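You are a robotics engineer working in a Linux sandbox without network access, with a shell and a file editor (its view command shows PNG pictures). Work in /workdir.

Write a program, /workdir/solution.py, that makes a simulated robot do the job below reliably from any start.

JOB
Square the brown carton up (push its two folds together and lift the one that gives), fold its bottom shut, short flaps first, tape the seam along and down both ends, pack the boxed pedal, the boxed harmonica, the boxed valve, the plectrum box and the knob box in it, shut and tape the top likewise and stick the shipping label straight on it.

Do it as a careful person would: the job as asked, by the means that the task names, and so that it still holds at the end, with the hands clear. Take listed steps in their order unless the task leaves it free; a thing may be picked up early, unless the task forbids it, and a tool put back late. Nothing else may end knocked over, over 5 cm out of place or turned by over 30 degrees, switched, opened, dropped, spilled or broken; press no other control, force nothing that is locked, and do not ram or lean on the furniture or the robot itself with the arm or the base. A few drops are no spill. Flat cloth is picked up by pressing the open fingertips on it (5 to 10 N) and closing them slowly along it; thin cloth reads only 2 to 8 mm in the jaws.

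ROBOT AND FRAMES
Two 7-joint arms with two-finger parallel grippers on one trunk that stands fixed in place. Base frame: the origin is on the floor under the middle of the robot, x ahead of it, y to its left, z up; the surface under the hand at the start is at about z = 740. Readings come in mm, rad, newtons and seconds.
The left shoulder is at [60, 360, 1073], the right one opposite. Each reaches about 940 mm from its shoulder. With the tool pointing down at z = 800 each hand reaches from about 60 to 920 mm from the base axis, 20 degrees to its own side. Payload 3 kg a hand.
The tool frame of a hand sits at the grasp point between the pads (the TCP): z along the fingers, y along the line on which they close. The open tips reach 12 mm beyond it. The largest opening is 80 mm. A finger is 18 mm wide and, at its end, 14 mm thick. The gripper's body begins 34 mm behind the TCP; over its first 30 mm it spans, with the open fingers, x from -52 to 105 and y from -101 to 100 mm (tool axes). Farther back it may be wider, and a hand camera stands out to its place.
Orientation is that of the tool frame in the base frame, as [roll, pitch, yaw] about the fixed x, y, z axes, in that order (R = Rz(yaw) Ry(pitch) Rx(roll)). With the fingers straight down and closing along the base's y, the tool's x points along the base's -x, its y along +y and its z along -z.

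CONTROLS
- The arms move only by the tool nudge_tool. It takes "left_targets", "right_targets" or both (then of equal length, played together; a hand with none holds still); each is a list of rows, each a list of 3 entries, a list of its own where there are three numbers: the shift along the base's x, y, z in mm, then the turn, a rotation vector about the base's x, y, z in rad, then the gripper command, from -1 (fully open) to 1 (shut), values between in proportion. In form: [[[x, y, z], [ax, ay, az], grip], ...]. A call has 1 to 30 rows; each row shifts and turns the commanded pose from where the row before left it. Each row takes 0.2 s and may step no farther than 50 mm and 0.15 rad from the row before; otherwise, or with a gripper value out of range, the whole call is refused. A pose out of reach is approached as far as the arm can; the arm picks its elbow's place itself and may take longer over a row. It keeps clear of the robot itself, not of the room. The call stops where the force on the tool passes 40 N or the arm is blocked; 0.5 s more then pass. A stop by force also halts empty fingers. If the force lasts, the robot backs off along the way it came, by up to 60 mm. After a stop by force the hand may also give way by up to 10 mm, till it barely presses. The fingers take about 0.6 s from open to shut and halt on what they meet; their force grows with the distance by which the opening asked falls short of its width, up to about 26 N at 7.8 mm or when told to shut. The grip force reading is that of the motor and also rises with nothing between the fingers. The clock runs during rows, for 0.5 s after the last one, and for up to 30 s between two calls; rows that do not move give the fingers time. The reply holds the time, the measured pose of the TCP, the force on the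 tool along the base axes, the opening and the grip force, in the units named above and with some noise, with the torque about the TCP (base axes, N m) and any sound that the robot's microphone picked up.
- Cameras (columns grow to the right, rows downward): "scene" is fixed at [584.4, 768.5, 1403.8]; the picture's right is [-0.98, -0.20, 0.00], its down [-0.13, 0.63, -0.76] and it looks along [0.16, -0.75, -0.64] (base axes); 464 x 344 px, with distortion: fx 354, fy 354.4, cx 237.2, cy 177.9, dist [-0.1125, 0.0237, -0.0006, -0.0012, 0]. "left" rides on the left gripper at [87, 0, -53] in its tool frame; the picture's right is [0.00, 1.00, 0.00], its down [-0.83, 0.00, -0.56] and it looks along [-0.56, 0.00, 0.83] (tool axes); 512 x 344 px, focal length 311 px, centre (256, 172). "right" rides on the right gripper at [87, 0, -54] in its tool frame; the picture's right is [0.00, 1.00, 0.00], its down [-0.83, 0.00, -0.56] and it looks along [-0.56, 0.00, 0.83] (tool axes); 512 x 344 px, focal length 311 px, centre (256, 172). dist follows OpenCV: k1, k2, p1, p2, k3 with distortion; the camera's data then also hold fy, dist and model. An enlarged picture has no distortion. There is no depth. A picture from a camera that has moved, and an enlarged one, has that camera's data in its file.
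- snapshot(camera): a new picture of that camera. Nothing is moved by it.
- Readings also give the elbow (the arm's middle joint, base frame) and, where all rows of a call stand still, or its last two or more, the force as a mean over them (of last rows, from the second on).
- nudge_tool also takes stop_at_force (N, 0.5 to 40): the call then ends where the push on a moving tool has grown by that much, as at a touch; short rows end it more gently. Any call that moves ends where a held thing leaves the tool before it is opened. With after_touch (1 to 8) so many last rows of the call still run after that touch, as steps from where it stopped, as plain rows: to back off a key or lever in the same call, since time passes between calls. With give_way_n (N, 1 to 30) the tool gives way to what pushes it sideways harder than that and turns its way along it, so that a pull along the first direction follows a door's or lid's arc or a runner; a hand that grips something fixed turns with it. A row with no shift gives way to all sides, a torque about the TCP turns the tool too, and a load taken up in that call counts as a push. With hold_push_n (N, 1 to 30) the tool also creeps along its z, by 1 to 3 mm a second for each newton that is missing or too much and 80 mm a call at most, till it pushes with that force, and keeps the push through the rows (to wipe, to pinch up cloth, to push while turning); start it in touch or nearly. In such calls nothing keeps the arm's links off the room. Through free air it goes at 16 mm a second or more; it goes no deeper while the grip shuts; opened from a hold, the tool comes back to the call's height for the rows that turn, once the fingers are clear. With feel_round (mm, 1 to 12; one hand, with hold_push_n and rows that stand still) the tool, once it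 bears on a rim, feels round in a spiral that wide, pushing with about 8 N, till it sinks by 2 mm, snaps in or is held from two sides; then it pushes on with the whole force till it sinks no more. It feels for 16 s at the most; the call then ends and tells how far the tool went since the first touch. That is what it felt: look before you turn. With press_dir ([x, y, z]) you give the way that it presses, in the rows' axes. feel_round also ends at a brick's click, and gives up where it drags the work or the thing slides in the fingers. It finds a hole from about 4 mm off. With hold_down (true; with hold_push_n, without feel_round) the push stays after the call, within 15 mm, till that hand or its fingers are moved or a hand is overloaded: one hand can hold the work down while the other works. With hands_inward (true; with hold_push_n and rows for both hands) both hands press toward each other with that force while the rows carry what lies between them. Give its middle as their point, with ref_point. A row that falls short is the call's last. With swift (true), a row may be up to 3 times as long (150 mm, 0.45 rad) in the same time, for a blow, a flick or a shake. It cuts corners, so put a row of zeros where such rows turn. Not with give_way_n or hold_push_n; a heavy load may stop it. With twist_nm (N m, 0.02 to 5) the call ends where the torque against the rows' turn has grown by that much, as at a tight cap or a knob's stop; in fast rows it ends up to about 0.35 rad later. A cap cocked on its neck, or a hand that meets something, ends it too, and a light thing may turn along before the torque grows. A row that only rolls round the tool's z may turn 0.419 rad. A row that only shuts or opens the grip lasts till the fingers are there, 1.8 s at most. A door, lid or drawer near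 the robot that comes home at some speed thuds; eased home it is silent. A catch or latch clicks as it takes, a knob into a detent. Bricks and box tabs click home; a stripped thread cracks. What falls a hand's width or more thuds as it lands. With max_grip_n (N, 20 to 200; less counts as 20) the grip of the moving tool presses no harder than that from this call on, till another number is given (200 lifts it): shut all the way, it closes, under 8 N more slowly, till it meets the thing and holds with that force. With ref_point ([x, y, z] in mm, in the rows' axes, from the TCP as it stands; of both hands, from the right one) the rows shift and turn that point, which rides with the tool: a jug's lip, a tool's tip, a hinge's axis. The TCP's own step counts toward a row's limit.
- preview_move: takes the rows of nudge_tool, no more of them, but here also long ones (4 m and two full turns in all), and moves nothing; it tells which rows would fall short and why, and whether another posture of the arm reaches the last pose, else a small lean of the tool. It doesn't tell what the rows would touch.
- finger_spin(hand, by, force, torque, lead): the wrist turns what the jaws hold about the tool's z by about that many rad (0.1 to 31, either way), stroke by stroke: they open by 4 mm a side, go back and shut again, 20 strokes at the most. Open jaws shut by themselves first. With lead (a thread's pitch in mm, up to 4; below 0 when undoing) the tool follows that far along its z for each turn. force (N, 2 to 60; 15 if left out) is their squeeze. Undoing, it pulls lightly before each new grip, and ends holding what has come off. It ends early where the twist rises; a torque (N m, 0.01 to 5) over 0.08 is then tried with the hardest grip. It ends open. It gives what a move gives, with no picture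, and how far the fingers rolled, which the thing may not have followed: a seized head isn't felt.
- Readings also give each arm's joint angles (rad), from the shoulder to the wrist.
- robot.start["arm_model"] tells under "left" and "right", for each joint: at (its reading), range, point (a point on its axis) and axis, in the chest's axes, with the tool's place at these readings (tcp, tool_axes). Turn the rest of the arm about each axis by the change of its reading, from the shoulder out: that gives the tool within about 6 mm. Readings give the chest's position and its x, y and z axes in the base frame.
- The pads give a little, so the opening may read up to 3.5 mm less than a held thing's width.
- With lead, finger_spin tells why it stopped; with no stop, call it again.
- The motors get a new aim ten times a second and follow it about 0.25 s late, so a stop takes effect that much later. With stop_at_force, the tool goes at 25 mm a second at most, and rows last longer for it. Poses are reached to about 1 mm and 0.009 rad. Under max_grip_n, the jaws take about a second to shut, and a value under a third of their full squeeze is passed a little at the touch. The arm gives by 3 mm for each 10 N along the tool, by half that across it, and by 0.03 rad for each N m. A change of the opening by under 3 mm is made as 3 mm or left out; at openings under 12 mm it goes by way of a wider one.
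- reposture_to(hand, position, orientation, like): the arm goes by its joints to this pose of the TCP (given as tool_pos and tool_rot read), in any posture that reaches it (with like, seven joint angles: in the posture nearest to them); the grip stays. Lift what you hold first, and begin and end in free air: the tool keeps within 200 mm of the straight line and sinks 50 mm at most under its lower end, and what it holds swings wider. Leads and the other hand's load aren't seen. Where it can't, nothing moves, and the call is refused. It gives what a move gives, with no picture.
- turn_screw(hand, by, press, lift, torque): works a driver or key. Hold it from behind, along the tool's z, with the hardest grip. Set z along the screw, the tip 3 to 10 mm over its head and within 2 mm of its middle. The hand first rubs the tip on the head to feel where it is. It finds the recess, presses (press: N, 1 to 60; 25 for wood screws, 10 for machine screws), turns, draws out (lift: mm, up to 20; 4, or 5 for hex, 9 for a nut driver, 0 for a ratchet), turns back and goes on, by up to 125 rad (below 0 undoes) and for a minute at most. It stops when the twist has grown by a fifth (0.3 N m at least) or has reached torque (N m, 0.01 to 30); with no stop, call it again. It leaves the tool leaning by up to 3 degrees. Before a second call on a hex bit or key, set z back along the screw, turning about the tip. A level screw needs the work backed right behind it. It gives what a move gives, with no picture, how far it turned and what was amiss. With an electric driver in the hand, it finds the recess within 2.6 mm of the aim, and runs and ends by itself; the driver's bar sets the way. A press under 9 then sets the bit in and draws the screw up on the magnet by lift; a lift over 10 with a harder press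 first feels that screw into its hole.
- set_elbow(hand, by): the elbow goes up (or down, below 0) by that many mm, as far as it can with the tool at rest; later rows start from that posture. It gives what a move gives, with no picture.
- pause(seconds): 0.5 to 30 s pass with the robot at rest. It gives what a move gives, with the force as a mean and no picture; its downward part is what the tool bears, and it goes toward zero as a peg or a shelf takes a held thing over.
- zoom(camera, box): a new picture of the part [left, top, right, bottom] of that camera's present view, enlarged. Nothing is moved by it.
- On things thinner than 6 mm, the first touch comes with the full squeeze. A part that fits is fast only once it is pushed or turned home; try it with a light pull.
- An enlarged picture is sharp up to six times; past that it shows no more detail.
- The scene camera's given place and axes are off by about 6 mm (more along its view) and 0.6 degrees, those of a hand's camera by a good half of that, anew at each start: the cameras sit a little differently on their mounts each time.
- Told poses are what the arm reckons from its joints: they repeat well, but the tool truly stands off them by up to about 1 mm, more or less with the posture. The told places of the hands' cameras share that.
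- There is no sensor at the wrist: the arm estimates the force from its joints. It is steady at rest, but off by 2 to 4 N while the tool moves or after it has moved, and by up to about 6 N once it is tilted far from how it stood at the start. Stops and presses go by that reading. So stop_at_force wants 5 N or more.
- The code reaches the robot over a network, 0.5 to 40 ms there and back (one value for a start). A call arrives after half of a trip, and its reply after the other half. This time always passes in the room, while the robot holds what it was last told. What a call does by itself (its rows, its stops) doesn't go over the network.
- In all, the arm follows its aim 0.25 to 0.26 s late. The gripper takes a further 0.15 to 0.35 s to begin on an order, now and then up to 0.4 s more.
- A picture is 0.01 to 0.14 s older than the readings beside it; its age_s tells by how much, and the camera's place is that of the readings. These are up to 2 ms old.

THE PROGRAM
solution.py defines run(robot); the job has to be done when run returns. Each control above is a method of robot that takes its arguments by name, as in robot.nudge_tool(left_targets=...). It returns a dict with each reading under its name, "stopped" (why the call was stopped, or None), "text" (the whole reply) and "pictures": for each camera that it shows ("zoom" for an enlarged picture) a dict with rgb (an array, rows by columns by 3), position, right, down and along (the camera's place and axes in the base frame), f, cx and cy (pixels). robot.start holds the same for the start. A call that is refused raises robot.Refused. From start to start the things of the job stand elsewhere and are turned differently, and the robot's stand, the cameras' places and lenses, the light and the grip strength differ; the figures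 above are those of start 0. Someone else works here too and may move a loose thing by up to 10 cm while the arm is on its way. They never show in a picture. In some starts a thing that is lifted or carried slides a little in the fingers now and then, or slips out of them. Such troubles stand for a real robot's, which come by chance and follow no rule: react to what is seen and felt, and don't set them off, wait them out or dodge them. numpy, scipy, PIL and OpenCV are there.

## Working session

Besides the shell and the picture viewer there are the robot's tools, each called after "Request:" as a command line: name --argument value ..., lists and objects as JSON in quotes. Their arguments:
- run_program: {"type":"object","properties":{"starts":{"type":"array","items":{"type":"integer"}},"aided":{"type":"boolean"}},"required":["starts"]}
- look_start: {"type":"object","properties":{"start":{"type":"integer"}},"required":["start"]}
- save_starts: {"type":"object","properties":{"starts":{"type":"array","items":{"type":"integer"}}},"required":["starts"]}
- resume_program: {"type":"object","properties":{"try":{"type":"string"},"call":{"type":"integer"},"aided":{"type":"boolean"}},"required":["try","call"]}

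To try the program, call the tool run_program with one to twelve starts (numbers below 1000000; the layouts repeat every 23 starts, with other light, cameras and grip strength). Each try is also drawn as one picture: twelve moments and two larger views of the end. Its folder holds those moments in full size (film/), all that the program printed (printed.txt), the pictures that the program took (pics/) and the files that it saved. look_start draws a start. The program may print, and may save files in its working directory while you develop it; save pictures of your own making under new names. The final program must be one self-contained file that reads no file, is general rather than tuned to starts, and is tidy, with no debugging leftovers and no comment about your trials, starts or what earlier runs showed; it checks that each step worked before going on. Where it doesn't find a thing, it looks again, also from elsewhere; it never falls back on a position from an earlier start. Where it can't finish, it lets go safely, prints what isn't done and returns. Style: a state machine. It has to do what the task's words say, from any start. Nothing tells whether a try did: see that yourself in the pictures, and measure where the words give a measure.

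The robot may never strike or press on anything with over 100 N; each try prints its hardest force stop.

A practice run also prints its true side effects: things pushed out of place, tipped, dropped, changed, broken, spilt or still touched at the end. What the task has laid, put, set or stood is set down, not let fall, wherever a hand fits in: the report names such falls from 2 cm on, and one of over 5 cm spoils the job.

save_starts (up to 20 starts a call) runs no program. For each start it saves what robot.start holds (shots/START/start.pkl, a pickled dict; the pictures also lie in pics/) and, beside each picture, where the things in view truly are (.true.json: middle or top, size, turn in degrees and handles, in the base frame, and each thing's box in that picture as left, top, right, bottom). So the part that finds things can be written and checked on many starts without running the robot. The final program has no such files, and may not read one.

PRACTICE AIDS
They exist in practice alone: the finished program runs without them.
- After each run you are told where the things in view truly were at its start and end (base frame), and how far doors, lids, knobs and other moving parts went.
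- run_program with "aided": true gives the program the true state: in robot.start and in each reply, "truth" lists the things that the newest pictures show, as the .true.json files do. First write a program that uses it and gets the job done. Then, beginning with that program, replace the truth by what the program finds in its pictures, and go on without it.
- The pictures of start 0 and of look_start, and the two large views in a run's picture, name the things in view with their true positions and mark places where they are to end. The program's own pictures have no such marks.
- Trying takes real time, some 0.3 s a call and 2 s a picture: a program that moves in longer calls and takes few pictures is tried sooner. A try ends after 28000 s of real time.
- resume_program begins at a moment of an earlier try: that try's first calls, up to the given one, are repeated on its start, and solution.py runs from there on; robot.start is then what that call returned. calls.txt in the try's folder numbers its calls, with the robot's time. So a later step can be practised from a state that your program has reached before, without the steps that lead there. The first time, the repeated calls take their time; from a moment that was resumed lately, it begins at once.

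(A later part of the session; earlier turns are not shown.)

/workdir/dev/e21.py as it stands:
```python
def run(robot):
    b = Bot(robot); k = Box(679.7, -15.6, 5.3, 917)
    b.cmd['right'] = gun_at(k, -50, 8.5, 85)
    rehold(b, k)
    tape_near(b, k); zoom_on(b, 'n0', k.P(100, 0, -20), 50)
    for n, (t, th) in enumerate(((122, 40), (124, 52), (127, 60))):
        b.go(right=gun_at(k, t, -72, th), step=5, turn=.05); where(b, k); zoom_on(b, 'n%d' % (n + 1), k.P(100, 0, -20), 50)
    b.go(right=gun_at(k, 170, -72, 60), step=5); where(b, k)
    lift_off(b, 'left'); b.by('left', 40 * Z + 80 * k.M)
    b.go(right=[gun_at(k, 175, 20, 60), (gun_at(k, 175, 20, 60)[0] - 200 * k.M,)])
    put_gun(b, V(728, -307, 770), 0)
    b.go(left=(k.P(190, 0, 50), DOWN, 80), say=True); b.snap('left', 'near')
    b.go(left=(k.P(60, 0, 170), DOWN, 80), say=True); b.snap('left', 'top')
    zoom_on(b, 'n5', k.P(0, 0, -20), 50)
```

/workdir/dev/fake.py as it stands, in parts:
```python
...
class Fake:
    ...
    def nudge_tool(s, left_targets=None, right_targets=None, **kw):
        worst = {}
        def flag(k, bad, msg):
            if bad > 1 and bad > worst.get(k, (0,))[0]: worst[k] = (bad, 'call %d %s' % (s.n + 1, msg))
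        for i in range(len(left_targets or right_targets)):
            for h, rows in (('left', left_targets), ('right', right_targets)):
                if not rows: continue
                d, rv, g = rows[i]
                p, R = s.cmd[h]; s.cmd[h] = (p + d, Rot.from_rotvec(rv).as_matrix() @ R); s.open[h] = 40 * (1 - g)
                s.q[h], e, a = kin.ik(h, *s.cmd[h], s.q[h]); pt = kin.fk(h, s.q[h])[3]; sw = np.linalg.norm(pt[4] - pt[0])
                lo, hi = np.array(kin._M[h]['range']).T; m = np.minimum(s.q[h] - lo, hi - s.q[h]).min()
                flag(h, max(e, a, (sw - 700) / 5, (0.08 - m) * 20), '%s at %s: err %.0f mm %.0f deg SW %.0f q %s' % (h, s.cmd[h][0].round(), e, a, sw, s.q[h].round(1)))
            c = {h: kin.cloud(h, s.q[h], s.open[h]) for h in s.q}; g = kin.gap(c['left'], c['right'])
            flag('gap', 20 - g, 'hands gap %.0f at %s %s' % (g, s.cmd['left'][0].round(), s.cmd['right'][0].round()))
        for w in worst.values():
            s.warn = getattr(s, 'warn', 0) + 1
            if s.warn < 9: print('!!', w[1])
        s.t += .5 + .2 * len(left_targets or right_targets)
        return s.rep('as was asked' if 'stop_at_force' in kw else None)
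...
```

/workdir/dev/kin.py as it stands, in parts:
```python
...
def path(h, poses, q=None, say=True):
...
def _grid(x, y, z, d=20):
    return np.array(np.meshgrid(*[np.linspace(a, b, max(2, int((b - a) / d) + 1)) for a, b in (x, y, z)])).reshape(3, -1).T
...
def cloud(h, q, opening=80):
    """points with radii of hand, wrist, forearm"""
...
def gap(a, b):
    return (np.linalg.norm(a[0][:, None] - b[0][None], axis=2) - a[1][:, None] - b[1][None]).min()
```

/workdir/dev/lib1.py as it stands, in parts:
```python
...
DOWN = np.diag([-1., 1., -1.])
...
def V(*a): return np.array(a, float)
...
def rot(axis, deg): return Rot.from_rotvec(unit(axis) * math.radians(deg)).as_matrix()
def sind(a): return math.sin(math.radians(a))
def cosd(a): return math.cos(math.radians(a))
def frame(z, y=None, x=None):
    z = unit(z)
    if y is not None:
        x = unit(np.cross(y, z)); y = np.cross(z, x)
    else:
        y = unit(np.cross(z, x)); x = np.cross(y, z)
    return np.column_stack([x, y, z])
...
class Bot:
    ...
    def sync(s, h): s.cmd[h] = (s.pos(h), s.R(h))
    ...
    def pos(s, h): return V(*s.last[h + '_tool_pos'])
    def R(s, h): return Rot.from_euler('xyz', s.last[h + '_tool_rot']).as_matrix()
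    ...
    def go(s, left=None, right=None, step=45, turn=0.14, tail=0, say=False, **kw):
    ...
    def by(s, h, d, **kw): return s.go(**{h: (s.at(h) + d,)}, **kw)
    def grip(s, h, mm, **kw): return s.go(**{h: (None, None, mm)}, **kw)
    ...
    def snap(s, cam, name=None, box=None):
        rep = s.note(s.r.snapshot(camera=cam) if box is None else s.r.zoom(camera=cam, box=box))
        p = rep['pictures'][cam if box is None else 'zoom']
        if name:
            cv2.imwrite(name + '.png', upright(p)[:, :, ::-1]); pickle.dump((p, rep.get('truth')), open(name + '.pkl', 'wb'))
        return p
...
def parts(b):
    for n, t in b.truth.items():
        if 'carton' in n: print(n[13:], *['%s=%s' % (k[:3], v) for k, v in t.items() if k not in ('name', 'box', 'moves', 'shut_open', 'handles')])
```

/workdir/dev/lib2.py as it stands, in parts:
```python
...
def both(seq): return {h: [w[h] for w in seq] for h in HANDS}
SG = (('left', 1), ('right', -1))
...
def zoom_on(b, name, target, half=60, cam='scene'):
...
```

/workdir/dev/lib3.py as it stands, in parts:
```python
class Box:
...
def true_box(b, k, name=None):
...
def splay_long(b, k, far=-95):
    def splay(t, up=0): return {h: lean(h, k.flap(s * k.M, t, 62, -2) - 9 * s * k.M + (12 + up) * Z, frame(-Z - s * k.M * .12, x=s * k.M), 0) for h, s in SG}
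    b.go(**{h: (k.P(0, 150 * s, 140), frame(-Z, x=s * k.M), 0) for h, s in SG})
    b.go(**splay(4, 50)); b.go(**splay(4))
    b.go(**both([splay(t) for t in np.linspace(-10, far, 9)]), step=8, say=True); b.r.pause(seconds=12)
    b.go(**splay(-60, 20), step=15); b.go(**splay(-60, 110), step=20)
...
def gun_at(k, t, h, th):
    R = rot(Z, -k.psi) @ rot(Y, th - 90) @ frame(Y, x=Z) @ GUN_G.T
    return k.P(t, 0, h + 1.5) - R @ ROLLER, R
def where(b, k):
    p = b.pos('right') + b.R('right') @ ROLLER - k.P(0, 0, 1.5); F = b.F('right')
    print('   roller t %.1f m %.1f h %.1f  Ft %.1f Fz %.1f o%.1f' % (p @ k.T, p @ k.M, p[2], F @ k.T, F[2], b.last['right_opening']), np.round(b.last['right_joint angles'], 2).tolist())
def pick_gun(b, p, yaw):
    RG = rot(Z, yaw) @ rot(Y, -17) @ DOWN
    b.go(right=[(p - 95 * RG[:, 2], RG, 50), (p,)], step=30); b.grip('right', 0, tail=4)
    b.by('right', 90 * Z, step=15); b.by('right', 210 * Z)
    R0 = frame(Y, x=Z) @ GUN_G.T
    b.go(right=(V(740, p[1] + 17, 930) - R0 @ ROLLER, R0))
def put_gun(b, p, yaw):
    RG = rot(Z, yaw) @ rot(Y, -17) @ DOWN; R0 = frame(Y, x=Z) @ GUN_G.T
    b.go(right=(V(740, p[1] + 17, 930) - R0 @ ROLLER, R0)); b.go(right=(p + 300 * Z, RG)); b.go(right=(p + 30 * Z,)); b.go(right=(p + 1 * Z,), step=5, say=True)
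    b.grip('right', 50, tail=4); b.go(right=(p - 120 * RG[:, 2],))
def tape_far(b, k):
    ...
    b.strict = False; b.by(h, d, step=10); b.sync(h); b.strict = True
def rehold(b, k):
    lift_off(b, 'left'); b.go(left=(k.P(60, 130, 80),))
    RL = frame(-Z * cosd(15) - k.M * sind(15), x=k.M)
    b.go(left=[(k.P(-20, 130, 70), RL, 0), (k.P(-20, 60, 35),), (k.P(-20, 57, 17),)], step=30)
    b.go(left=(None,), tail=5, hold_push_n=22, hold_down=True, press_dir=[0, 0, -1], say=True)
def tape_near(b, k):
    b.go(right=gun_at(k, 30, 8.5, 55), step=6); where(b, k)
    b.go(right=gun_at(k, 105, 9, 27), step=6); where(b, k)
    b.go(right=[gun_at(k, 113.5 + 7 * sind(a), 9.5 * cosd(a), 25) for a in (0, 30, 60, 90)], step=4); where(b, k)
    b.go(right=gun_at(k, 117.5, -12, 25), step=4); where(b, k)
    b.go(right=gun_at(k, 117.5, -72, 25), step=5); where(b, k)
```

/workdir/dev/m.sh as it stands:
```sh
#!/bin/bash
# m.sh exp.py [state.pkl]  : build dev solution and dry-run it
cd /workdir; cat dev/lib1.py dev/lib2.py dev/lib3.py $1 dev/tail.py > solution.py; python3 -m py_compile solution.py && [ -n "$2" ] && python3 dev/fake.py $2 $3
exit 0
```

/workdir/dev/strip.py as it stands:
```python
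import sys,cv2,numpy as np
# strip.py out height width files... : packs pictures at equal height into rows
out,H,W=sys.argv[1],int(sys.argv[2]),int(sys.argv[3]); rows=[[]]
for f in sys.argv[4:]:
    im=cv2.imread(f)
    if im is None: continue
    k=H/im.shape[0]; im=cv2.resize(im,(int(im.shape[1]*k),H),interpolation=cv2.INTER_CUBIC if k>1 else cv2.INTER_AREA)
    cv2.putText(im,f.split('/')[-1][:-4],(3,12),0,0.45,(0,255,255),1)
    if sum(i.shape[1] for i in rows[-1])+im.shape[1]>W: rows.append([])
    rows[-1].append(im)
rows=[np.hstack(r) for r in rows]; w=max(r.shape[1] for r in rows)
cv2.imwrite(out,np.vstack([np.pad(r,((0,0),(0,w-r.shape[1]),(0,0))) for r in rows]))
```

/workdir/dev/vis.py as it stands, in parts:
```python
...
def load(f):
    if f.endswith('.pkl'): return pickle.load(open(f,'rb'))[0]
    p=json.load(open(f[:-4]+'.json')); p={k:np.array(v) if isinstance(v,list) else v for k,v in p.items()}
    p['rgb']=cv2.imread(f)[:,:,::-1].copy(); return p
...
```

Request:
resume_program --try "runs/044_start0" --call 125 --aided true

```text
start 0: the program ran to its end; ended at 303 s after 5 calls; force stops 0; side effects: order carton back bottom is still touched; order gun is still touched; picture: runs/045_start0/film.png
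truly, at the start (base frame, mm): brown carton middle [740.0, 44.0, 742.0], turned -88.0 degrees; boxed pedal middle [875.0, 295.0, 764.0], turned -90.0 degrees; brown carton inside top [695.0, 42.0, 818.0], turned -88.0 degrees; boxed harmonica middle [795.0, 295.0, 757.0], turned -90.0 degrees; boxed valve middle [725.0, 295.0, 759.0], turned -90.0 degrees; plectrum box middle [655.0, 337.0, 756.0], turned -90.0 degrees; knob box middle [655.0, 253.0, 758.0], turned -90.0 degrees; shipping label middle [774.0, -450.0, 815.0], turned -90.0 degrees; brown carton back bottom flap middle [657.0, -109.0, 751.0], turned to 0.0 degrees (shut 90.0, open 0.0); red tape gun middle [770.0, -290.0, 769.0], turned 0.0 degrees; brown carton back wall middle [745.0, -106.0, 751.0], turned to 178.0 degrees (shut 90.0, open 0.0); brown carton back top flap middle [834.0, -103.0, 751.0], turned to 0.0 degrees (shut 90.0, open 0.0); brown carton left bottom flap middle [654.0, 76.0, 748.0], turned to 0.0 degrees (shut 90.0, open 0.0); goods board middle [765.0, 295.0, 744.0], turned -90.0 degrees; brown carton front bottom flap middle [651.0, 40.0, 742.0], turned to 0.0 degrees (shut 90.0, open 0.0); label feeder middle [800.0, -450.0, 777.0], turned -90.0 degrees
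truly, at the end (base frame, mm): boxed pedal middle [875.0, 295.0, 764.0], turned -90.0 degrees; brown carton inside top [681.0, -15.0, 911.0], turned -5.0 degrees; boxed harmonica middle [795.0, 295.0, 757.0], turned -90.0 degrees; boxed valve middle [725.0, 295.0, 759.0], turned -90.0 degrees; plectrum box middle [655.0, 337.0, 756.0], turned -90.0 degrees; knob box middle [655.0, 253.0, 758.0], turned -90.0 degrees; shipping label middle [774.0, -450.0, 815.0], turned -90.0 degrees; brown carton back bottom flap middle [682.0, 24.0, 917.0], turned to 90.3 degrees (shut 90.0, open 0.0); red tape gun middle [644.0, -23.0, 1078.0], turned -4.0 degrees; brown carton back wall middle [686.0, 62.0, 866.0], turned to 89.2 degrees (shut 90.0, open 0.0); brown carton right bottom flap middle [753.0, -22.0, 913.0], turned to 90.2 degrees (shut 90.0, open 0.0); brown carton front bottom flap middle [677.0, -53.0, 917.0], turned to 90.3 degrees (shut 90.0, open 0.0); brown carton left bottom flap middle [606.0, -7.0, 913.0], turned to 90.2 degrees (shut 90.0, open 0.0); brown carton right wall middle [791.0, -25.0, 866.0], turned to 90.8 degrees (shut 90.0, open 0.0); brown carton back top flap middle [686.0, 62.0, 778.0], turned to 0.7 degrees (shut 90.0, open 0.0); brown carton left wall middle [568.0, -4.0, 866.0], turned to 90.8 degrees (shut 90.0, open 0.0)
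truly, parts that move: brown carton back bottom flap turns from 90 (shut) to 0 (open) degrees: 0 at the start, 0 to 90.3 on the way, 90.3 at the end; brown carton back wall turns from 90 (shut) to 0 (open) degrees: 178 at the start, 89.1 to 178 on the way, 89.2 at the end; brown carton back top flap turns from 90 (shut) to 0 (open) degrees: 0 at the start, -0.3 to 0.7 on the way, 0.7 at the end; brown carton left bottom flap turns from 90 (shut) to 0 (open) degrees: 0 at the start, 0 to 90.2 on the way, 90.2 at the end; brown carton front bottom flap turns from 90 (shut) to 0 (open) degrees: 0 at the start, 0 to 90.3 on the way, 90.3 at the end; brown carton left wall turns from 90 (shut) to 0 (open) degrees: 90.8 at the start, 90.8 to 90.8 on the way, 90.8 at the end; brown carton right bottom flap turns from 90 (shut) to 0 (open) degrees: 90 at the start, 90 to 90.2 on the way, 90.2 at the end; brown carton left top flap turns from 90 (shut) to 0 (open) degrees: -0 at the start, -0 to -0 on the way, -0 at the end
t289 l p[621. -10. 965.] e13 F[ 1. -1. -4.] o60.0 
t297 l p[705.  39. 933.] e0 F[-6.  1. 21.] o0.0 
t302 r p[ 608.  -20. 1104.] e40 F[  4. -12.   1.] o22.0 
ERR ['time_s: 302.5', 'right hand out of reach, approached as far as the arm can: row 26 (row 26: the arm would meet the other arm; short by 6.0 mm and 0.017 rad)', "right joints allow a turn about the tool's z of: [0.175, 0.0]", 'the left forearm leant on something, up to 18 N', 'heard: rip, rip, rip', 'stops so far: 1, the hardest at 40 N']
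```

```bash
cd /workdir && python3 - <<'E'
import pickle,sys,numpy as np
sys.path.insert(0,'dev'); import kin
st=pickle.load(open('runs/045_start0/end.pkl','rb'))
q={h:np.array(st[h+'_joint angles']) for h in ('left','right')}
print(q, kin._M['right']['range'])
print(kin.gap(kin.cloud('left',q['left'],0),kin.cloud('right',q['right'],22)))
for h in q: print(kin.fk(h,q[h])[3][2:].round().tolist(), kin.fk(h,q[h])[0].round())
E
ls runs/045_start0/film; python3 dev/strip.py tmp/a.png 500 1400 runs/045_start0/film/08* runs/045_start0/film/11*
```

```text
{'left': array([ 0.18 ,  0.649,  0.288,  1.552,  0.094,  0.876, -1.307]), 'right': array([-0.133,  0.12 ,  0.541,  2.128,  1.747,  0.859,  0.358])} [[-2.86234, 2.86234], [-1.72788, 1.72788], [-2.86234, 2.86234], [0.10472, 3.03687], [-2.86234, 2.86234], [-0.57596, 3.12414], [-3.64774, 2.07694]]
36.157281007466835
[[248.0, 326.0, 1325.0], [306.0, 291.0, 1277.0], [627.0, 123.0, 1127.0], [627.0, 123.0, 1127.0], [708.0, 66.0, 1030.0]] [706.  41. 933.]
[[97.0, -365.0, 1387.0], [173.0, -332.0, 1378.0], [494.0, -183.0, 1208.0], [494.0, -183.0, 1208.0], [584.0, -114.0, 1129.0]] [ 609.  -20. 1104.]
00_260s.png
01_260s.png
02_275s.png
03_275s.png
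04_275s.png
05_275s.png
06_291s.png
07_291s.png
08_291s.png
09_291s.png
10_303s.png
11_303s.png
```

View /workdir/tmp/a.png

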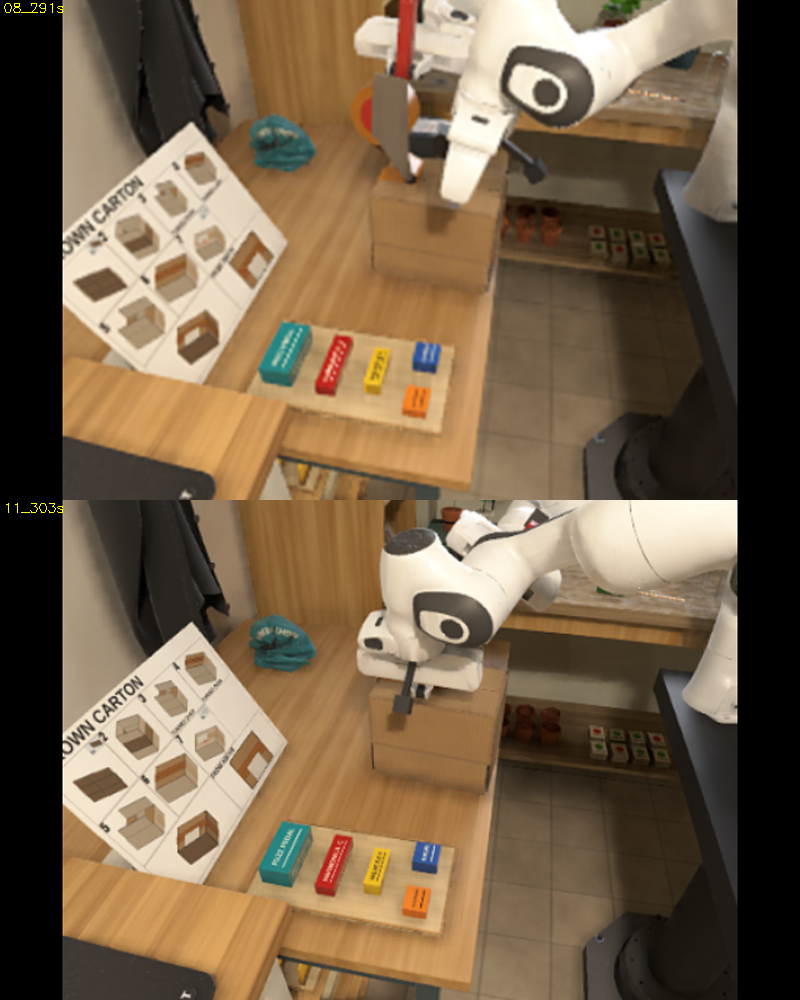

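```bash
cd /workdir
python3 - <<'E'
s=open('dev/fake.py').read()
s=s.replace("flag('gap', 20 - g,","""if getattr(s, 'gun', False):
                G = kin.gun_cloud(*s.cmd['right']); gg = kin.gap(c['left'], G); flag('gun', 20 - gg, 'gun gap %.0f at %s %s' % (gg, s.cmd['left'][0].round(), s.cmd['right'][0].round()))
            flag('gap', 42 - g,""")
open('dev/fake.py','w').write(s)
s=open('dev/kin.py').read()
s+='''
def gun_cloud(p, R):
    d = np.radians(17.4); h = np.array([np.cos(d), 0, -np.sin(d)]); w = np.array([np.sin(d), 0, np.cos(d)]); n = np.array([0, 1., 0])
    g = np.vstack([_grid((-12, 165), (-12, 113), (-30, 30), 30), _grid((165, 295), (22, 45), (-16, 16), 30)])
    P = np.array([-175.5, -33.3, 55.7]) + g @ np.array([h, n, w])
    return P @ R.T + p, np.zeros(len(P))
'''
open('dev/kin.py','w').write(s)
s=open('dev/lib3.py').read()
s=s.replace("RL = frame(-Z * cosd(15) - k.M * sind(15), x=k.M)","RL = frame(-Z * cosd(38) - k.M * sind(38), x=k.M)")
s=s.replace("(k.P(-20, 60, 35),), (k.P(-20, 57, 17),)","(k.P(-20, 60, 35),), (k.P(-20, 57, 19),)")
s=s.replace("    b.by('right', 90 * Z, step=15); b.by('right', 210 * Z)","    if type(b.r).__name__ == 'Fake': b.r.gun = True\n    b.by('right', 90 * Z, step=15); b.by('right', 210 * Z)")
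s=s.replace("    b.grip('right', 50, tail=4); b.go(right=(p - 120","    if type(b.r).__name__ == 'Fake': b.r.gun = False\n    b.grip('right', 50, tail=4); b.go(right=(p - 120")
open('dev/lib3.py','w').write(s)
s=open('dev/e21.py').read()
s=s.replace("    rehold(b, k)","    if type(b.r).__name__ == 'Fake': b.r.gun = True\n    rehold(b, k)")
open('dev/e21.py','w').write(s)
E
dev/m.sh dev/e21.py runs/044_start0/end.pkl
```

```text
!! call 1 hands gap 16 at [622. -10. 996.] [ 749.  -25. 1116.]
!! call 2 hands gap 21 at [ 625.   33. 1002.] [ 749.  -25. 1116.]
!! call 3 gun gap 17 at [705.  42. 952.] [ 749.  -25. 1116.]
!! call 5 gun gap 14 at [705.  39. 936.] [ 591.  -10. 1102.]
!! call 6 gun gap 17 at [705.  39. 936.] [ 483.    0. 1065.]
dry run ok 32 calls 57 s
```

```bash
cd /workdir && sed -i 's/(k.P(-20, 60, 35),), (k.P(-20, 57, 19),)/(k.P(-20, 64, 35),), (k.P(-20, 62, 19),)/' dev/lib3.py && dev/m.sh dev/e21.py
```

```text
(no output)
```

Request:
resume_program --try "runs/044_start0" --call 125 --aided true

```text
start 0: the program ran to its end; ended at 320 s after 14 calls; force stops 1, the hardest at 41 N; side effects: order carton back bottom is still touched; order gun is still touched; picture: runs/046_start0/film.png
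truly, at the start (base frame, mm): brown carton middle [740.0, 44.0, 742.0], turned -88.0 degrees; boxed pedal middle [875.0, 295.0, 764.0], turned -90.0 degrees; brown carton inside top [695.0, 42.0, 818.0], turned -88.0 degrees; boxed harmonica middle [795.0, 295.0, 757.0], turned -90.0 degrees; boxed valve middle [725.0, 295.0, 759.0], turned -90.0 degrees; plectrum box middle [655.0, 337.0, 756.0], turned -90.0 degrees; knob box middle [655.0, 253.0, 758.0], turned -90.0 degrees; shipping label middle [774.0, -450.0, 815.0], turned -90.0 degrees; brown carton back bottom flap middle [657.0, -109.0, 751.0], turned to 0.0 degrees (shut 90.0, open 0.0); red tape gun middle [770.0, -290.0, 769.0], turned 0.0 degrees; brown carton back wall middle [745.0, -106.0, 751.0], turned to 178.0 degrees (shut 90.0, open 0.0); brown carton back top flap middle [834.0, -103.0, 751.0], turned to 0.0 degrees (shut 90.0, open 0.0); brown carton left bottom flap middle [654.0, 76.0, 748.0], turned to 0.0 degrees (shut 90.0, open 0.0); goods board middle [765.0, 295.0, 744.0], turned -90.0 degrees; brown carton front bottom flap middle [651.0, 40.0, 742.0], turned to 0.0 degrees (shut 90.0, open 0.0); label feeder middle [800.0, -450.0, 777.0], turned -90.0 degrees
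truly, at the end (base frame, mm): boxed pedal middle [875.0, 295.0, 764.0], turned -90.0 degrees; brown carton inside top [717.0, -14.0, 911.0], turned 8.0 degrees; boxed harmonica middle [795.0, 295.0, 757.0], turned -90.0 degrees; boxed valve middle [725.0, 295.0, 759.0], turned -90.0 degrees; plectrum box middle [655.0, 337.0, 756.0], turned -90.0 degrees; knob box middle [655.0, 253.0, 758.0], turned -90.0 degrees; brown carton back bottom flap middle [710.0, 24.0, 917.0], turned to 90.4 degrees (shut 90.0, open 0.0); red tape gun middle [473.0, -5.0, 987.0], turned -16.0 degrees; brown carton back wall middle [704.0, 62.0, 866.0], turned to 89.3 degrees (shut 90.0, open 0.0); brown carton right bottom flap middle [789.0, -5.0, 913.0], turned to 90.7 degrees (shut 90.0, open 0.0); brown carton front bottom flap middle [722.0, -52.0, 917.0], turned to 90.3 degrees (shut 90.0, open 0.0); brown carton left bottom flap middle [643.0, -24.0, 912.0], turned to 91.3 degrees (shut 90.0, open 0.0); brown carton right wall middle [827.0, 1.0, 866.0], turned to 90.7 degrees (shut 90.0, open 0.0); brown carton left wall middle [605.0, -30.0, 866.0], turned to 90.7 degrees (shut 90.0, open 0.0); brown carton back top flap middle [704.0, 62.0, 778.0], turned to -1.0 degrees (shut 90.0, open 0.0); brown carton right top flap middle [827.0, 1.0, 782.0], turned to 0.0 degrees (shut 90.0, open 0.0)
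truly, parts that move: brown carton back bottom flap turns from 90 (shut) to 0 (open) degrees: 0 at the start, 0 to 90.4 on the way, 90.4 at the end; brown carton back wall turns from 90 (shut) to 0 (open) degrees: 178 at the start, 89.2 to 178 on the way, 89.3 at the end; brown carton back top flap turns from 90 (shut) to 0 (open) degrees: 0 at the start, -7.1 to 0.9 on the way, -1 at the end; brown carton left bottom flap turns from 90 (shut) to 0 (open) degrees: 0 at the start, 0 to 91.3 on the way, 91.3 at the end; brown carton front bottom flap turns from 90 (shut) to 0 (open) degrees: 0 at the start, 0 to 90.3 on the way, 90.3 at the end; brown carton left wall turns from 90 (shut) to 0 (open) degrees: 90.8 at the start, 90.7 to 90.8 on the way, 90.7 at the end; brown carton right bottom flap turns from 90 (shut) to 0 (open) degrees: 90.2 at the start, 90.1 to 90.7 on the way, 90.7 at the end; brown carton left top flap turns from 90 (shut) to 0 (open) degrees: -0 at the start, -0 to -0 on the way, -0 at the end
t289 l p[621. -10. 965.] e13 F[ 1. -1. -4.] o60.0 
t297 l p[705.  44. 934.] e0 F[-4.  2. 22.] o0.0 
   roller t 27.2 m -2.5 h 11.2  Ft 1.3 Fz 0.3 o22.0 [-0.12, 0.04, 0.56, 2.22, 1.84, 0.86, 0.22]
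   roller t 103.7 m -2.8 h 9.9  Ft 1.9 Fz -3.7 o22.0 [-0.01, -0.22, 0.64, 2.66, 2.4, 0.99, -0.58]
   roller t 119.8 m -2.5 h 4.1  Ft 6.2 Fz 0.9 o21.8 [0.01, -0.24, 0.66, 2.72, 2.48, 1.01, -0.67]
   roller t 119.5 m 0.8 h -3.3  Ft 17.5 Fz 11.2 o22.8 [0.01, -0.2, 0.66, 2.72, 2.48, 1.04, -0.72]
t316 r p[403.   8. 959.] e9 F[-26.   2.   9.] o30.8 
   roller t 119.4 m 2.1 h -59.1  Ft 25.6 Fz 8.8 o30.8 [-0.02, 0.04, 0.66, 2.7, 2.5, 1.11, -0.98]
> n0 t316 ([701, -92, 866], 1.0, 90) bb=90 bt=-2 fb=90 lb=90 rb=90 gun [-25.6  28.9   8.5] FL [14. -0. 22.] FR [-26.   2.   9.] []
t319 r p[433.   4. 999.] e11 F[-29.  -3.  19.] o30.8 
   roller t 117.3 m -4.7 h -53.6  Ft 28.7 Fz 19.4 o30.8 [-0.02, -0.08, 0.64, 2.63, 2.39, 0.96, -0.55]
> n1 t319 None bb=90 bt=-7 fb=90 lb=91 rb=91 gun [-26.9  29.2   6.3] FL [15.  2. 20.] FR [-29.  -3.  19.] []
t320 r p[ 436.    4. 1000.] e0 F[-3. -2. -8.] o23.6 stopped in row 2 (right hand): the force on the tool passed its limit at 41 N (the reading
ERR stopped in row 2 (right hand): the force on the tool passed its limit at 41 N (the readings are from after the stop); the commanded pose is now the measured one
```

```bash
cd /workdir
python3 - <<'E'
s=open('dev/lib3.py').read()
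a=s.index('def tape_near')
s=s[:a]+'''def roller(b, k):
    p = b.pos('right') + b.R('right') @ ROLLER - k.P(0, 0, 1.5); return V(p @ k.T, p[2])
def tape_near(b, k):
    b.go(right=gun_at(k, 30, 7.5, 55), step=6); where(b, k)
    b.go(right=[gun_at(k, 90, 4, 27), gun_at(k, 106, 4, 25)], step=6); where(b, k)
    b.go(right=[gun_at(k, 108, 13, 25)] + [gun_at(k, 113.5 + 15 * sind(a), 14 * cosd(a), 25) for a in (0, 30, 60, 90)] + [gun_at(k, 128.5, -8, 25)], step=4); where(b, k)
    for t in np.arange(126, 112, -1.5):
        b.go(right=gun_at(k, t, -8, 25), step=4, tail=2); print(t, end=''); where(b, k)
        if roller(b, k)[0] - t > 3.5 or b.last['right_opening'] > 22.3: break
    b.go(right=gun_at(k, t, -40, 25), step=5); where(b, k)
    b.go(right=gun_at(k, t, -72, 25), step=5); where(b, k)
'''
open('dev/lib3.py','w').write(s)
E
dev/m.sh dev/e21.py
```

```text
(no output)
```

Request:
resume_program --try "runs/044_start0" --call 125 --aided true

```text
start 0: the program ran to its end; ended at 353 s after 37 calls; force stops 0; side effects: none; picture: runs/047_start0/film.png
truly, at the start (base frame, mm): brown carton middle [740.0, 44.0, 742.0], turned -88.0 degrees; boxed pedal middle [875.0, 295.0, 764.0], turned -90.0 degrees; brown carton inside top [695.0, 42.0, 818.0], turned -88.0 degrees; boxed harmonica middle [795.0, 295.0, 757.0], turned -90.0 degrees; boxed valve middle [725.0, 295.0, 759.0], turned -90.0 degrees; plectrum box middle [655.0, 337.0, 756.0], turned -90.0 degrees; knob box middle [655.0, 253.0, 758.0], turned -90.0 degrees; shipping label middle [774.0, -450.0, 815.0], turned -90.0 degrees; brown carton back bottom flap middle [657.0, -109.0, 751.0], turned to 0.0 degrees (shut 90.0, open 0.0); red tape gun middle [770.0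, -290.0, 769.0], turned 0.0 degrees; brown carton back wall middle [745.0, -106.0, 751.0], turned to 178.0 degrees (shut 90.0, open 0.0); brown carton back top flap middle [834.0, -103.0, 751.0], turned to 0.0 degrees (shut 90.0, open 0.0); brown carton left bottom flap middle [654.0, 76.0, 748.0], turned to 0.0 degrees (shut 90.0, open 0.0); goods board middle [765.0, 295.0, 744.0], turned -90.0 degrees; brown carton front bottom flap middle [651.0, 40.0, 742.0], turned to 0.0 degrees (shut 90.0, open 0.0); label feeder middle [800.0, -450.0, 777.0], turned -90.0 degrees
truly, at the end (base frame, mm): brown carton middle [676.0, -92.0, 866.0], turned -5.0 degrees; boxed pedal middle [875.0, 295.0, 764.0], turned -90.0 degrees; brown carton inside top [682.0, -15.0, 911.0], turned -5.0 degrees; boxed harmonica middle [795.0, 295.0, 757.0], turned -90.0 degrees; boxed valve middle [725.0, 295.0, 759.0], turned -90.0 degrees; plectrum box middle [655.0, 337.0, 756.0], turned -90.0 degrees; knob box middle [655.0, 253.0, 758.0], turned -90.0 degrees; shipping label middle [774.0, -450.0, 815.0], turned -90.0 degrees; red tape gun middle [771.0, -292.0, 769.0], turned 0.0 degrees; brown carton left bottom flap middle [607.0, -8.0, 913.0], turned to 90.1 degrees (shut 90.0, open 0.0); brown carton back bottom flap middle [683.0, 24.0, 917.0], turned to 90.3 degrees (shut 90.0, open 0.0); brown carton front bottom flap middle [679.0, -54.0, 917.0], turned to 90.3 degrees (shut 90.0, open 0.0); label feeder middle [800.0, -450.0, 777.0], turned -90.0 degrees; brown carton right bottom flap middle [754.0, -22.0, 913.0], turned to 90.0 degrees (shut 90.0, open 0.0); brown carton left wall middle [569.0, -6.0, 866.0], turned to 90.8 degrees (shut 90.0, open 0.0); brown carton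 back wall middle [686.0, 62.0, 866.0], turned to 89.2 degrees (shut 90.0, open 0.0)
truly, parts that move: brown carton back bottom flap turns from 90 (shut) to 0 (open) degrees: 0 at the start, 0 to 90.3 on the way, 90.3 at the end; brown carton back wall turns from 90 (shut) to 0 (open) degrees: 178 at the start, 89.2 to 178 on the way, 89.2 at the end; brown carton back top flap turns from 90 (shut) to 0 (open) degrees: 0 at the start, 0 to 1.4 on the way, 0.9 at the end; brown carton left bottom flap turns from 90 (shut) to 0 (open) degrees: 0 at the start, 0 to 90.2 on the way, 90.1 at the end; brown carton front bottom flap turns from 90 (shut) to 0 (open) degrees: 0 at the start, 0 to 90.3 on the way, 90.3 at the end; brown carton left wall turns from 90 (shut) to 0 (open) degrees: 90.8 at the start, 90.8 to 90.8 on the way, 90.8 at the end; brown carton right bottom flap turns from 90 (shut) to 0 (open) degrees: 90.2 at the start, 90 to 90.2 on the way, 90 at the end; brown carton left top flap turns from 90 (shut) to 0 (open) degrees: -0 at the start, -0 to -0 on the way, -0 at the end
t289 l p[621. -10. 965.] e13 F[ 1. -1. -4.] o60.0 
t297 l p[705.  44. 934.] e0 F[-4.  2. 22.] o0.0 
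   roller t 25.8 m -2.3 h 8.3  Ft 0.6 Fz -0.5 o22.4 [-0.12, 0.05, 0.56, 2.23, 1.85, 0.86, 0.21]
   roller t 102.2 m -1.7 h 5.6  Ft 1.8 Fz -3.7 o22.6 [-0.0, -0.19, 0.65, 2.68, 2.44, 1.01, -0.68]
   roller t 126.1 m -2.0 h -7.9  Ft 1.4 Fz -6.9 o21.8 [0.02, -0.21, 0.66, 2.73, 2.5, 1.02, -0.7]
126.0   roller t 124.4 m -2.0 h -9.2  Ft 4.2 Fz -5.8 o21.8 [0.02, -0.21, 0.66, 2.72, 2.49, 1.02, -0.7]
124.5   roller t 124.0 m -1.8 h -9.4  Ft 7.1 Fz -6.3 o21.8 [0.02, -0.2, 0.66, 2.72, 2.48, 1.02, -0.69]
123.0   roller t 123.0 m -1.6 h -9.9  Ft 7.3 Fz -7.0 o22.0 [0.02, -0.2, 0.66, 2.72, 2.48, 1.02, -0.69]
121.5   roller t 121.7 m -1.6 h -10.7  Ft 8.0 Fz -5.2 o22.0 [0.02, -0.2, 0.66, 2.71, 2.48, 1.02, -0.68]
120.0   roller t 120.7 m -1.2 h -10.7  Ft 8.3 Fz -5.9 o22.4 [0.02, -0.19, 0.66, 2.71, 2.47, 1.02, -0.68]
   roller t 120.3 m -1.5 h -43.2  Ft 5.5 Fz -5.1 o22.4 [-0.0, -0.07, 0.66, 2.7, 2.48, 1.05, -0.8]
   roller t 119.9 m -2.3 h -75.3  Ft 7.7 Fz -4.6 o22.4 [-0.01, 0.06, 0.64, 2.69, 2.48, 1.08, -0.92]
> n0 t322 ([675, -92, 866], -5.0, 90) bb=90 fb=90 lb=90 rb=90 gun [-39.9  15.6  13.7] FL [ 0.  1. 22.] FR [-8. -2. -5.] []
   roller t 118.8 m -1.5 h -72.3  Ft 4.5 Fz -8.5 o22.4 [-0.03, -0.02, 0.62, 2.61, 2.33, 0.97, -0.49]
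> n1 t325 ([675, -92, 866], -5.0, 90) bb=90 fb=90 lb=90 rb=90 gun [-40.6  15.2  13.3] FL [-0.  1. 22.] FR [-5. -1. -8.] []
   roller t 125.6 m 0.2 h -71.5  Ft 15.7 Fz -0.3 o22.6 [-0.04, -0.03, 0.6, 2.52, 2.15, 0.92, -0.13]
> n2 t327 None bb=90 bt=1 fb=90 lb=90 rb=90 gun [-40.7  14.4  13.3] FL [ 3.  0. 22.] FR [-16.  -2.  -0.] []
   roller t 130.7 m 2.4 h -68.0  Ft 20.7 Fz 7.5 o23.6 [-0.06, -0.01, 0.58, 2.46, 2.04, 0.91, 0.1]
> n3 t328 None bb=90 bt=1 fb=90 lb=90 rb=90 gun [-40.6  12.9  14. ] FL [ 5.  0. 21.] FR [-21.   1.   8.] []
   roller t 166.3 m -1.8 h -72.4  Ft 1.3 Fz -7.3 o22.2 [-0.02, -0.1, 0.6, 2.56, 2.13, 0.92, 0.06]
t332 l p[706.  45. 967.] e12 F[ 0.  1. -1.] o0.0 
t346 r p[ 730. -310.  771.] e3 F[ 0. -1. -3.] o22.0 
t352 l p[490.   1. 967.] e1 F[ 1.  3. -0.] o80.0 
t353 l p[ 620.  -11. 1087.] e1 F[ 1.  0. -1.] o80.0 
> n5 t353 ([676, -92, 866], -5.0, 90) bb=90 fb=90 lb=90 rb=90 gun [-40.1  18.6 130.8] FL [ 1.  0. -1.] FR [-1. -0. -2.] []
```

```bash
cd /workdir && python3 dev/strip.py tmp/a.png 400 1700 runs/047_start0/near.png runs/047_start0/top.png runs/047_start0/n5.png runs/047_start0/n0.png runs/047_start0/n2.png runs/047_start0/n3.png; tail -12 runs/047_start0/calls.txt | tr '\n' ';'
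```

```text
151 335.4 s nudge_tool;152 337.8 s nudge_tool;153 342.2 s nudge_tool;154 343.9 s nudge_tool;155 345.7 s nudge_tool;156 347.6 s nudge_tool;157 348.7 s nudge_tool;158 351.9 s nudge_tool;159 351.9 s snapshot;160 353.4 s nudge_tool;161 353.4 s snapshot;162 353.5 s zoom;
```

View /workdir/tmp/a.png

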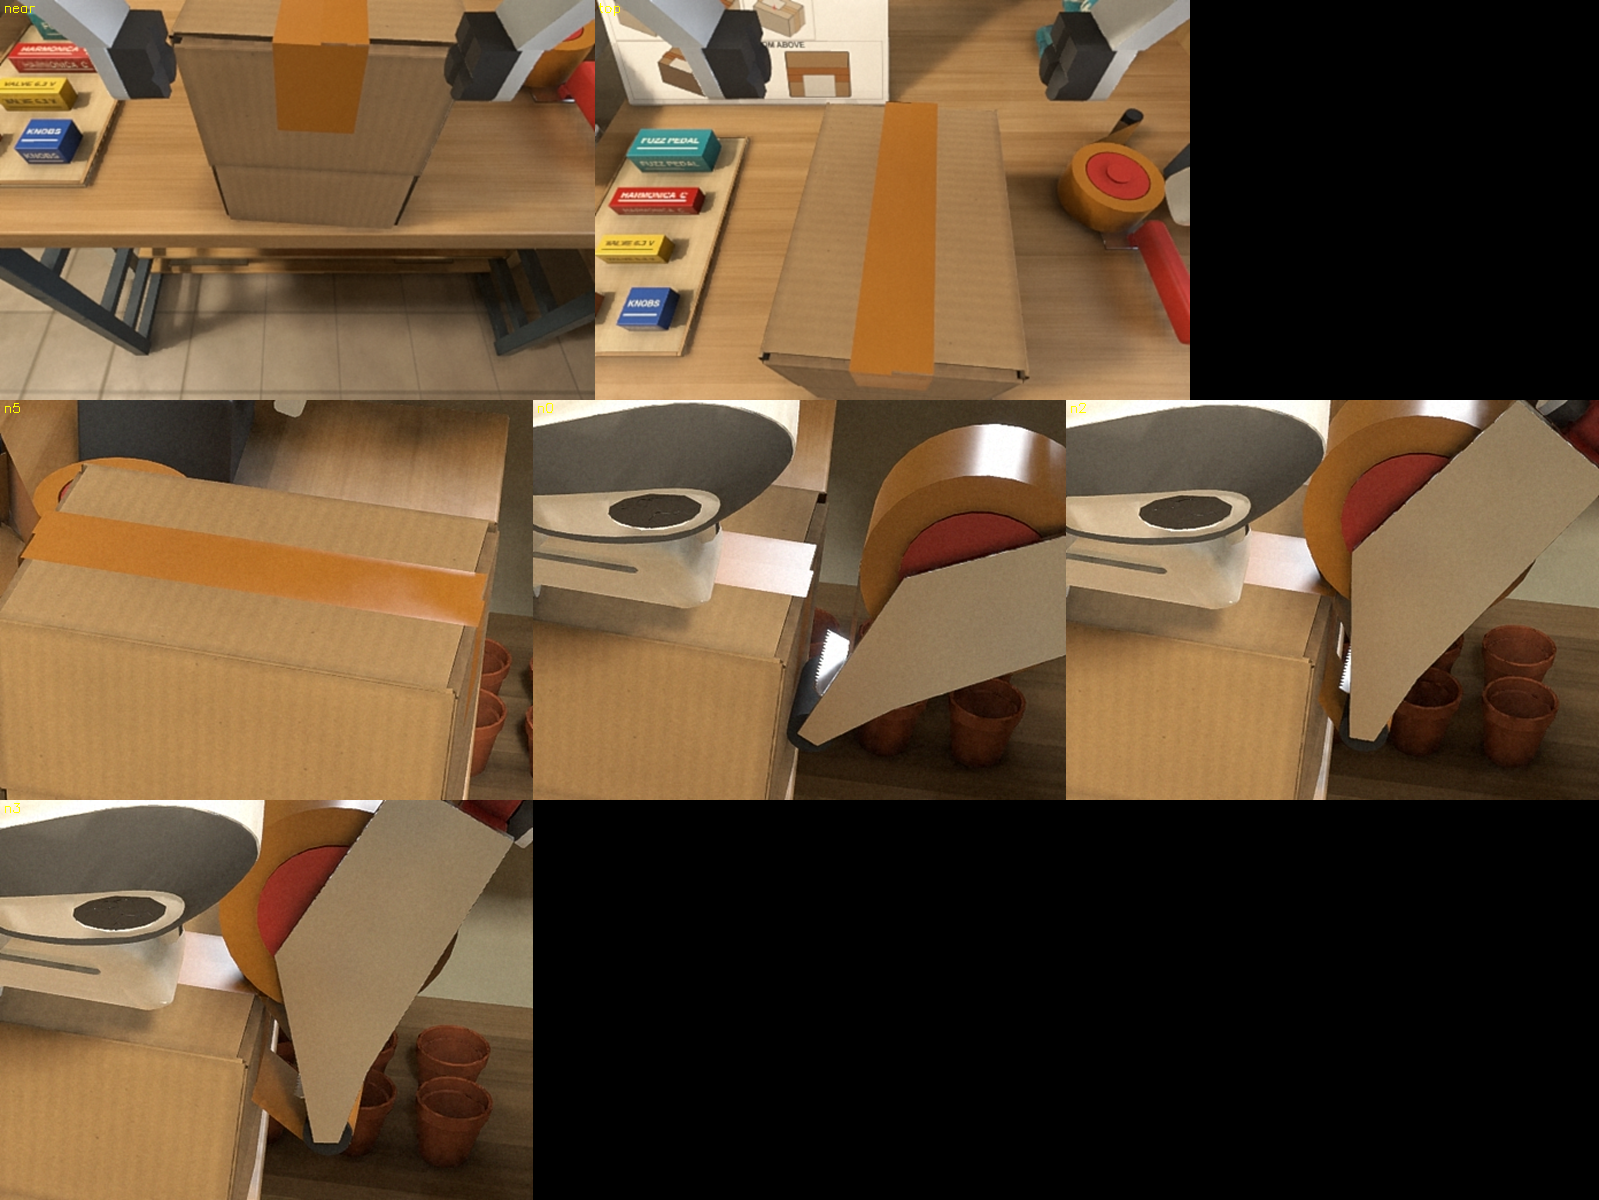

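```bash
cd /workdir
cat >> dev/lib3.py <<'E'
def clamp(c, Q, half, gap, u0, op=40, phi=12):
    out = {}
    for h, s in SG:
        u = V(sind(u0), 0, -cosd(u0)); d = -s * Y * cosd(phi) + u * sind(phi)
        out[h] = (c + Q @ (s * Y * (half + 12 * cosd(phi) + 9 * sind(phi) + gap)), Q @ frame(d, x=-u), op)
    return out
def tumble(b, half, c0, Q0, u0, c1, yaw1, z):
    b.go(**clamp(V(c0[0], c0[1], c0[2]), Q0, half, 22, u0), step=25)
    b.go(**clamp(c0, Q0, half, -4.5, u0), step=4, tail=2, say=True)
    mid = V((c0[0] + c1[0]) / 2, c1[1], z)
    b.go(**both([clamp(c0 + 12 * Z, Q0, half, -4.5, u0), clamp(V(c0[0], c0[1], z), Q0, half, -4.5, u0), clamp(mid, np.eye(3), half, -4.5, u0)]), step=10, turn=.04, say=True)
    b.go(**both([clamp(mid, rot(Y, a), half, -4.5, u0) for a in range(10, 91, 10)]), turn=.07, say=True)
    Q1 = rot(Z, yaw1) @ rot(Y, 90)
    b.go(**both([clamp(c1 + 30 * Z, Q1, half, -4.5, u0), clamp(c1, Q1, half, -4.5, u0)]), step=8, turn=.04, say=True)
    b.go(**clamp(c1, Q1, half, 22, u0), step=6)
    return Q1
def turn_upright(b, k, k2):
    c0 = k.P(30, 0, -37); Q0 = rot(Z, -k.psi); y = k2.c[1]
    b.go(**clamp(c0 + 150 * Z, Q0, 78.5, 40, 45))
    c1 = V(705, y, 740 + 113.5 + 30 - .5)
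    tumble(b, 78.5, c0, Q0, 45, c1, 0, 952); zoom_on(b, 'end', c1, 70)
    c0 = V(705 + 38.5 - 88, y, 740 + 113.5 + 45); c1 = k2.P(-45, 0, 0); c1[2] = 740 + 88 - .5
    Q1 = tumble(b, 78.5, c0, np.eye(3), 75, c1, -k2.psi, 935); zoom_on(b, 'up', c1, 70)
    b.go(**clamp(c1 + 190 * Z, Q1, 78.5, 40, 75))
E
cat > dev/e22.py <<'E'
def run(robot):
    b = Bot(robot); k = Box(682, -15, 5, 917); k2 = Box(675, -15, 8, 843)
    b.go(left=(V(600, 250, 1050), DOWN), right=(V(600, -250, 1050), DOWN))
    turn_upright(b, k, k2)
    b.go(left=(V(560, 250, 1050), DOWN), right=(V(560, -250, 1050), DOWN))
    k = true_box(b, k2, 'upright'); parts(b)
    b.go(left=(k.P(60, 0, 170), DOWN, 80)); b.snap('left', 'top')
    splay_long(b, k); k = true_box(b, k, 'splayed')
E
dev/m.sh dev/e22.py runs/047_start0/end.pkl
```

```text
!! call 23 hands gap 31 at [683.  45. 966.] [667. -76. 968.]
!! call 24 hands gap 31 at [683.  45. 916.] [667. -76. 918.]
dry run ok 28 calls 72 s
```

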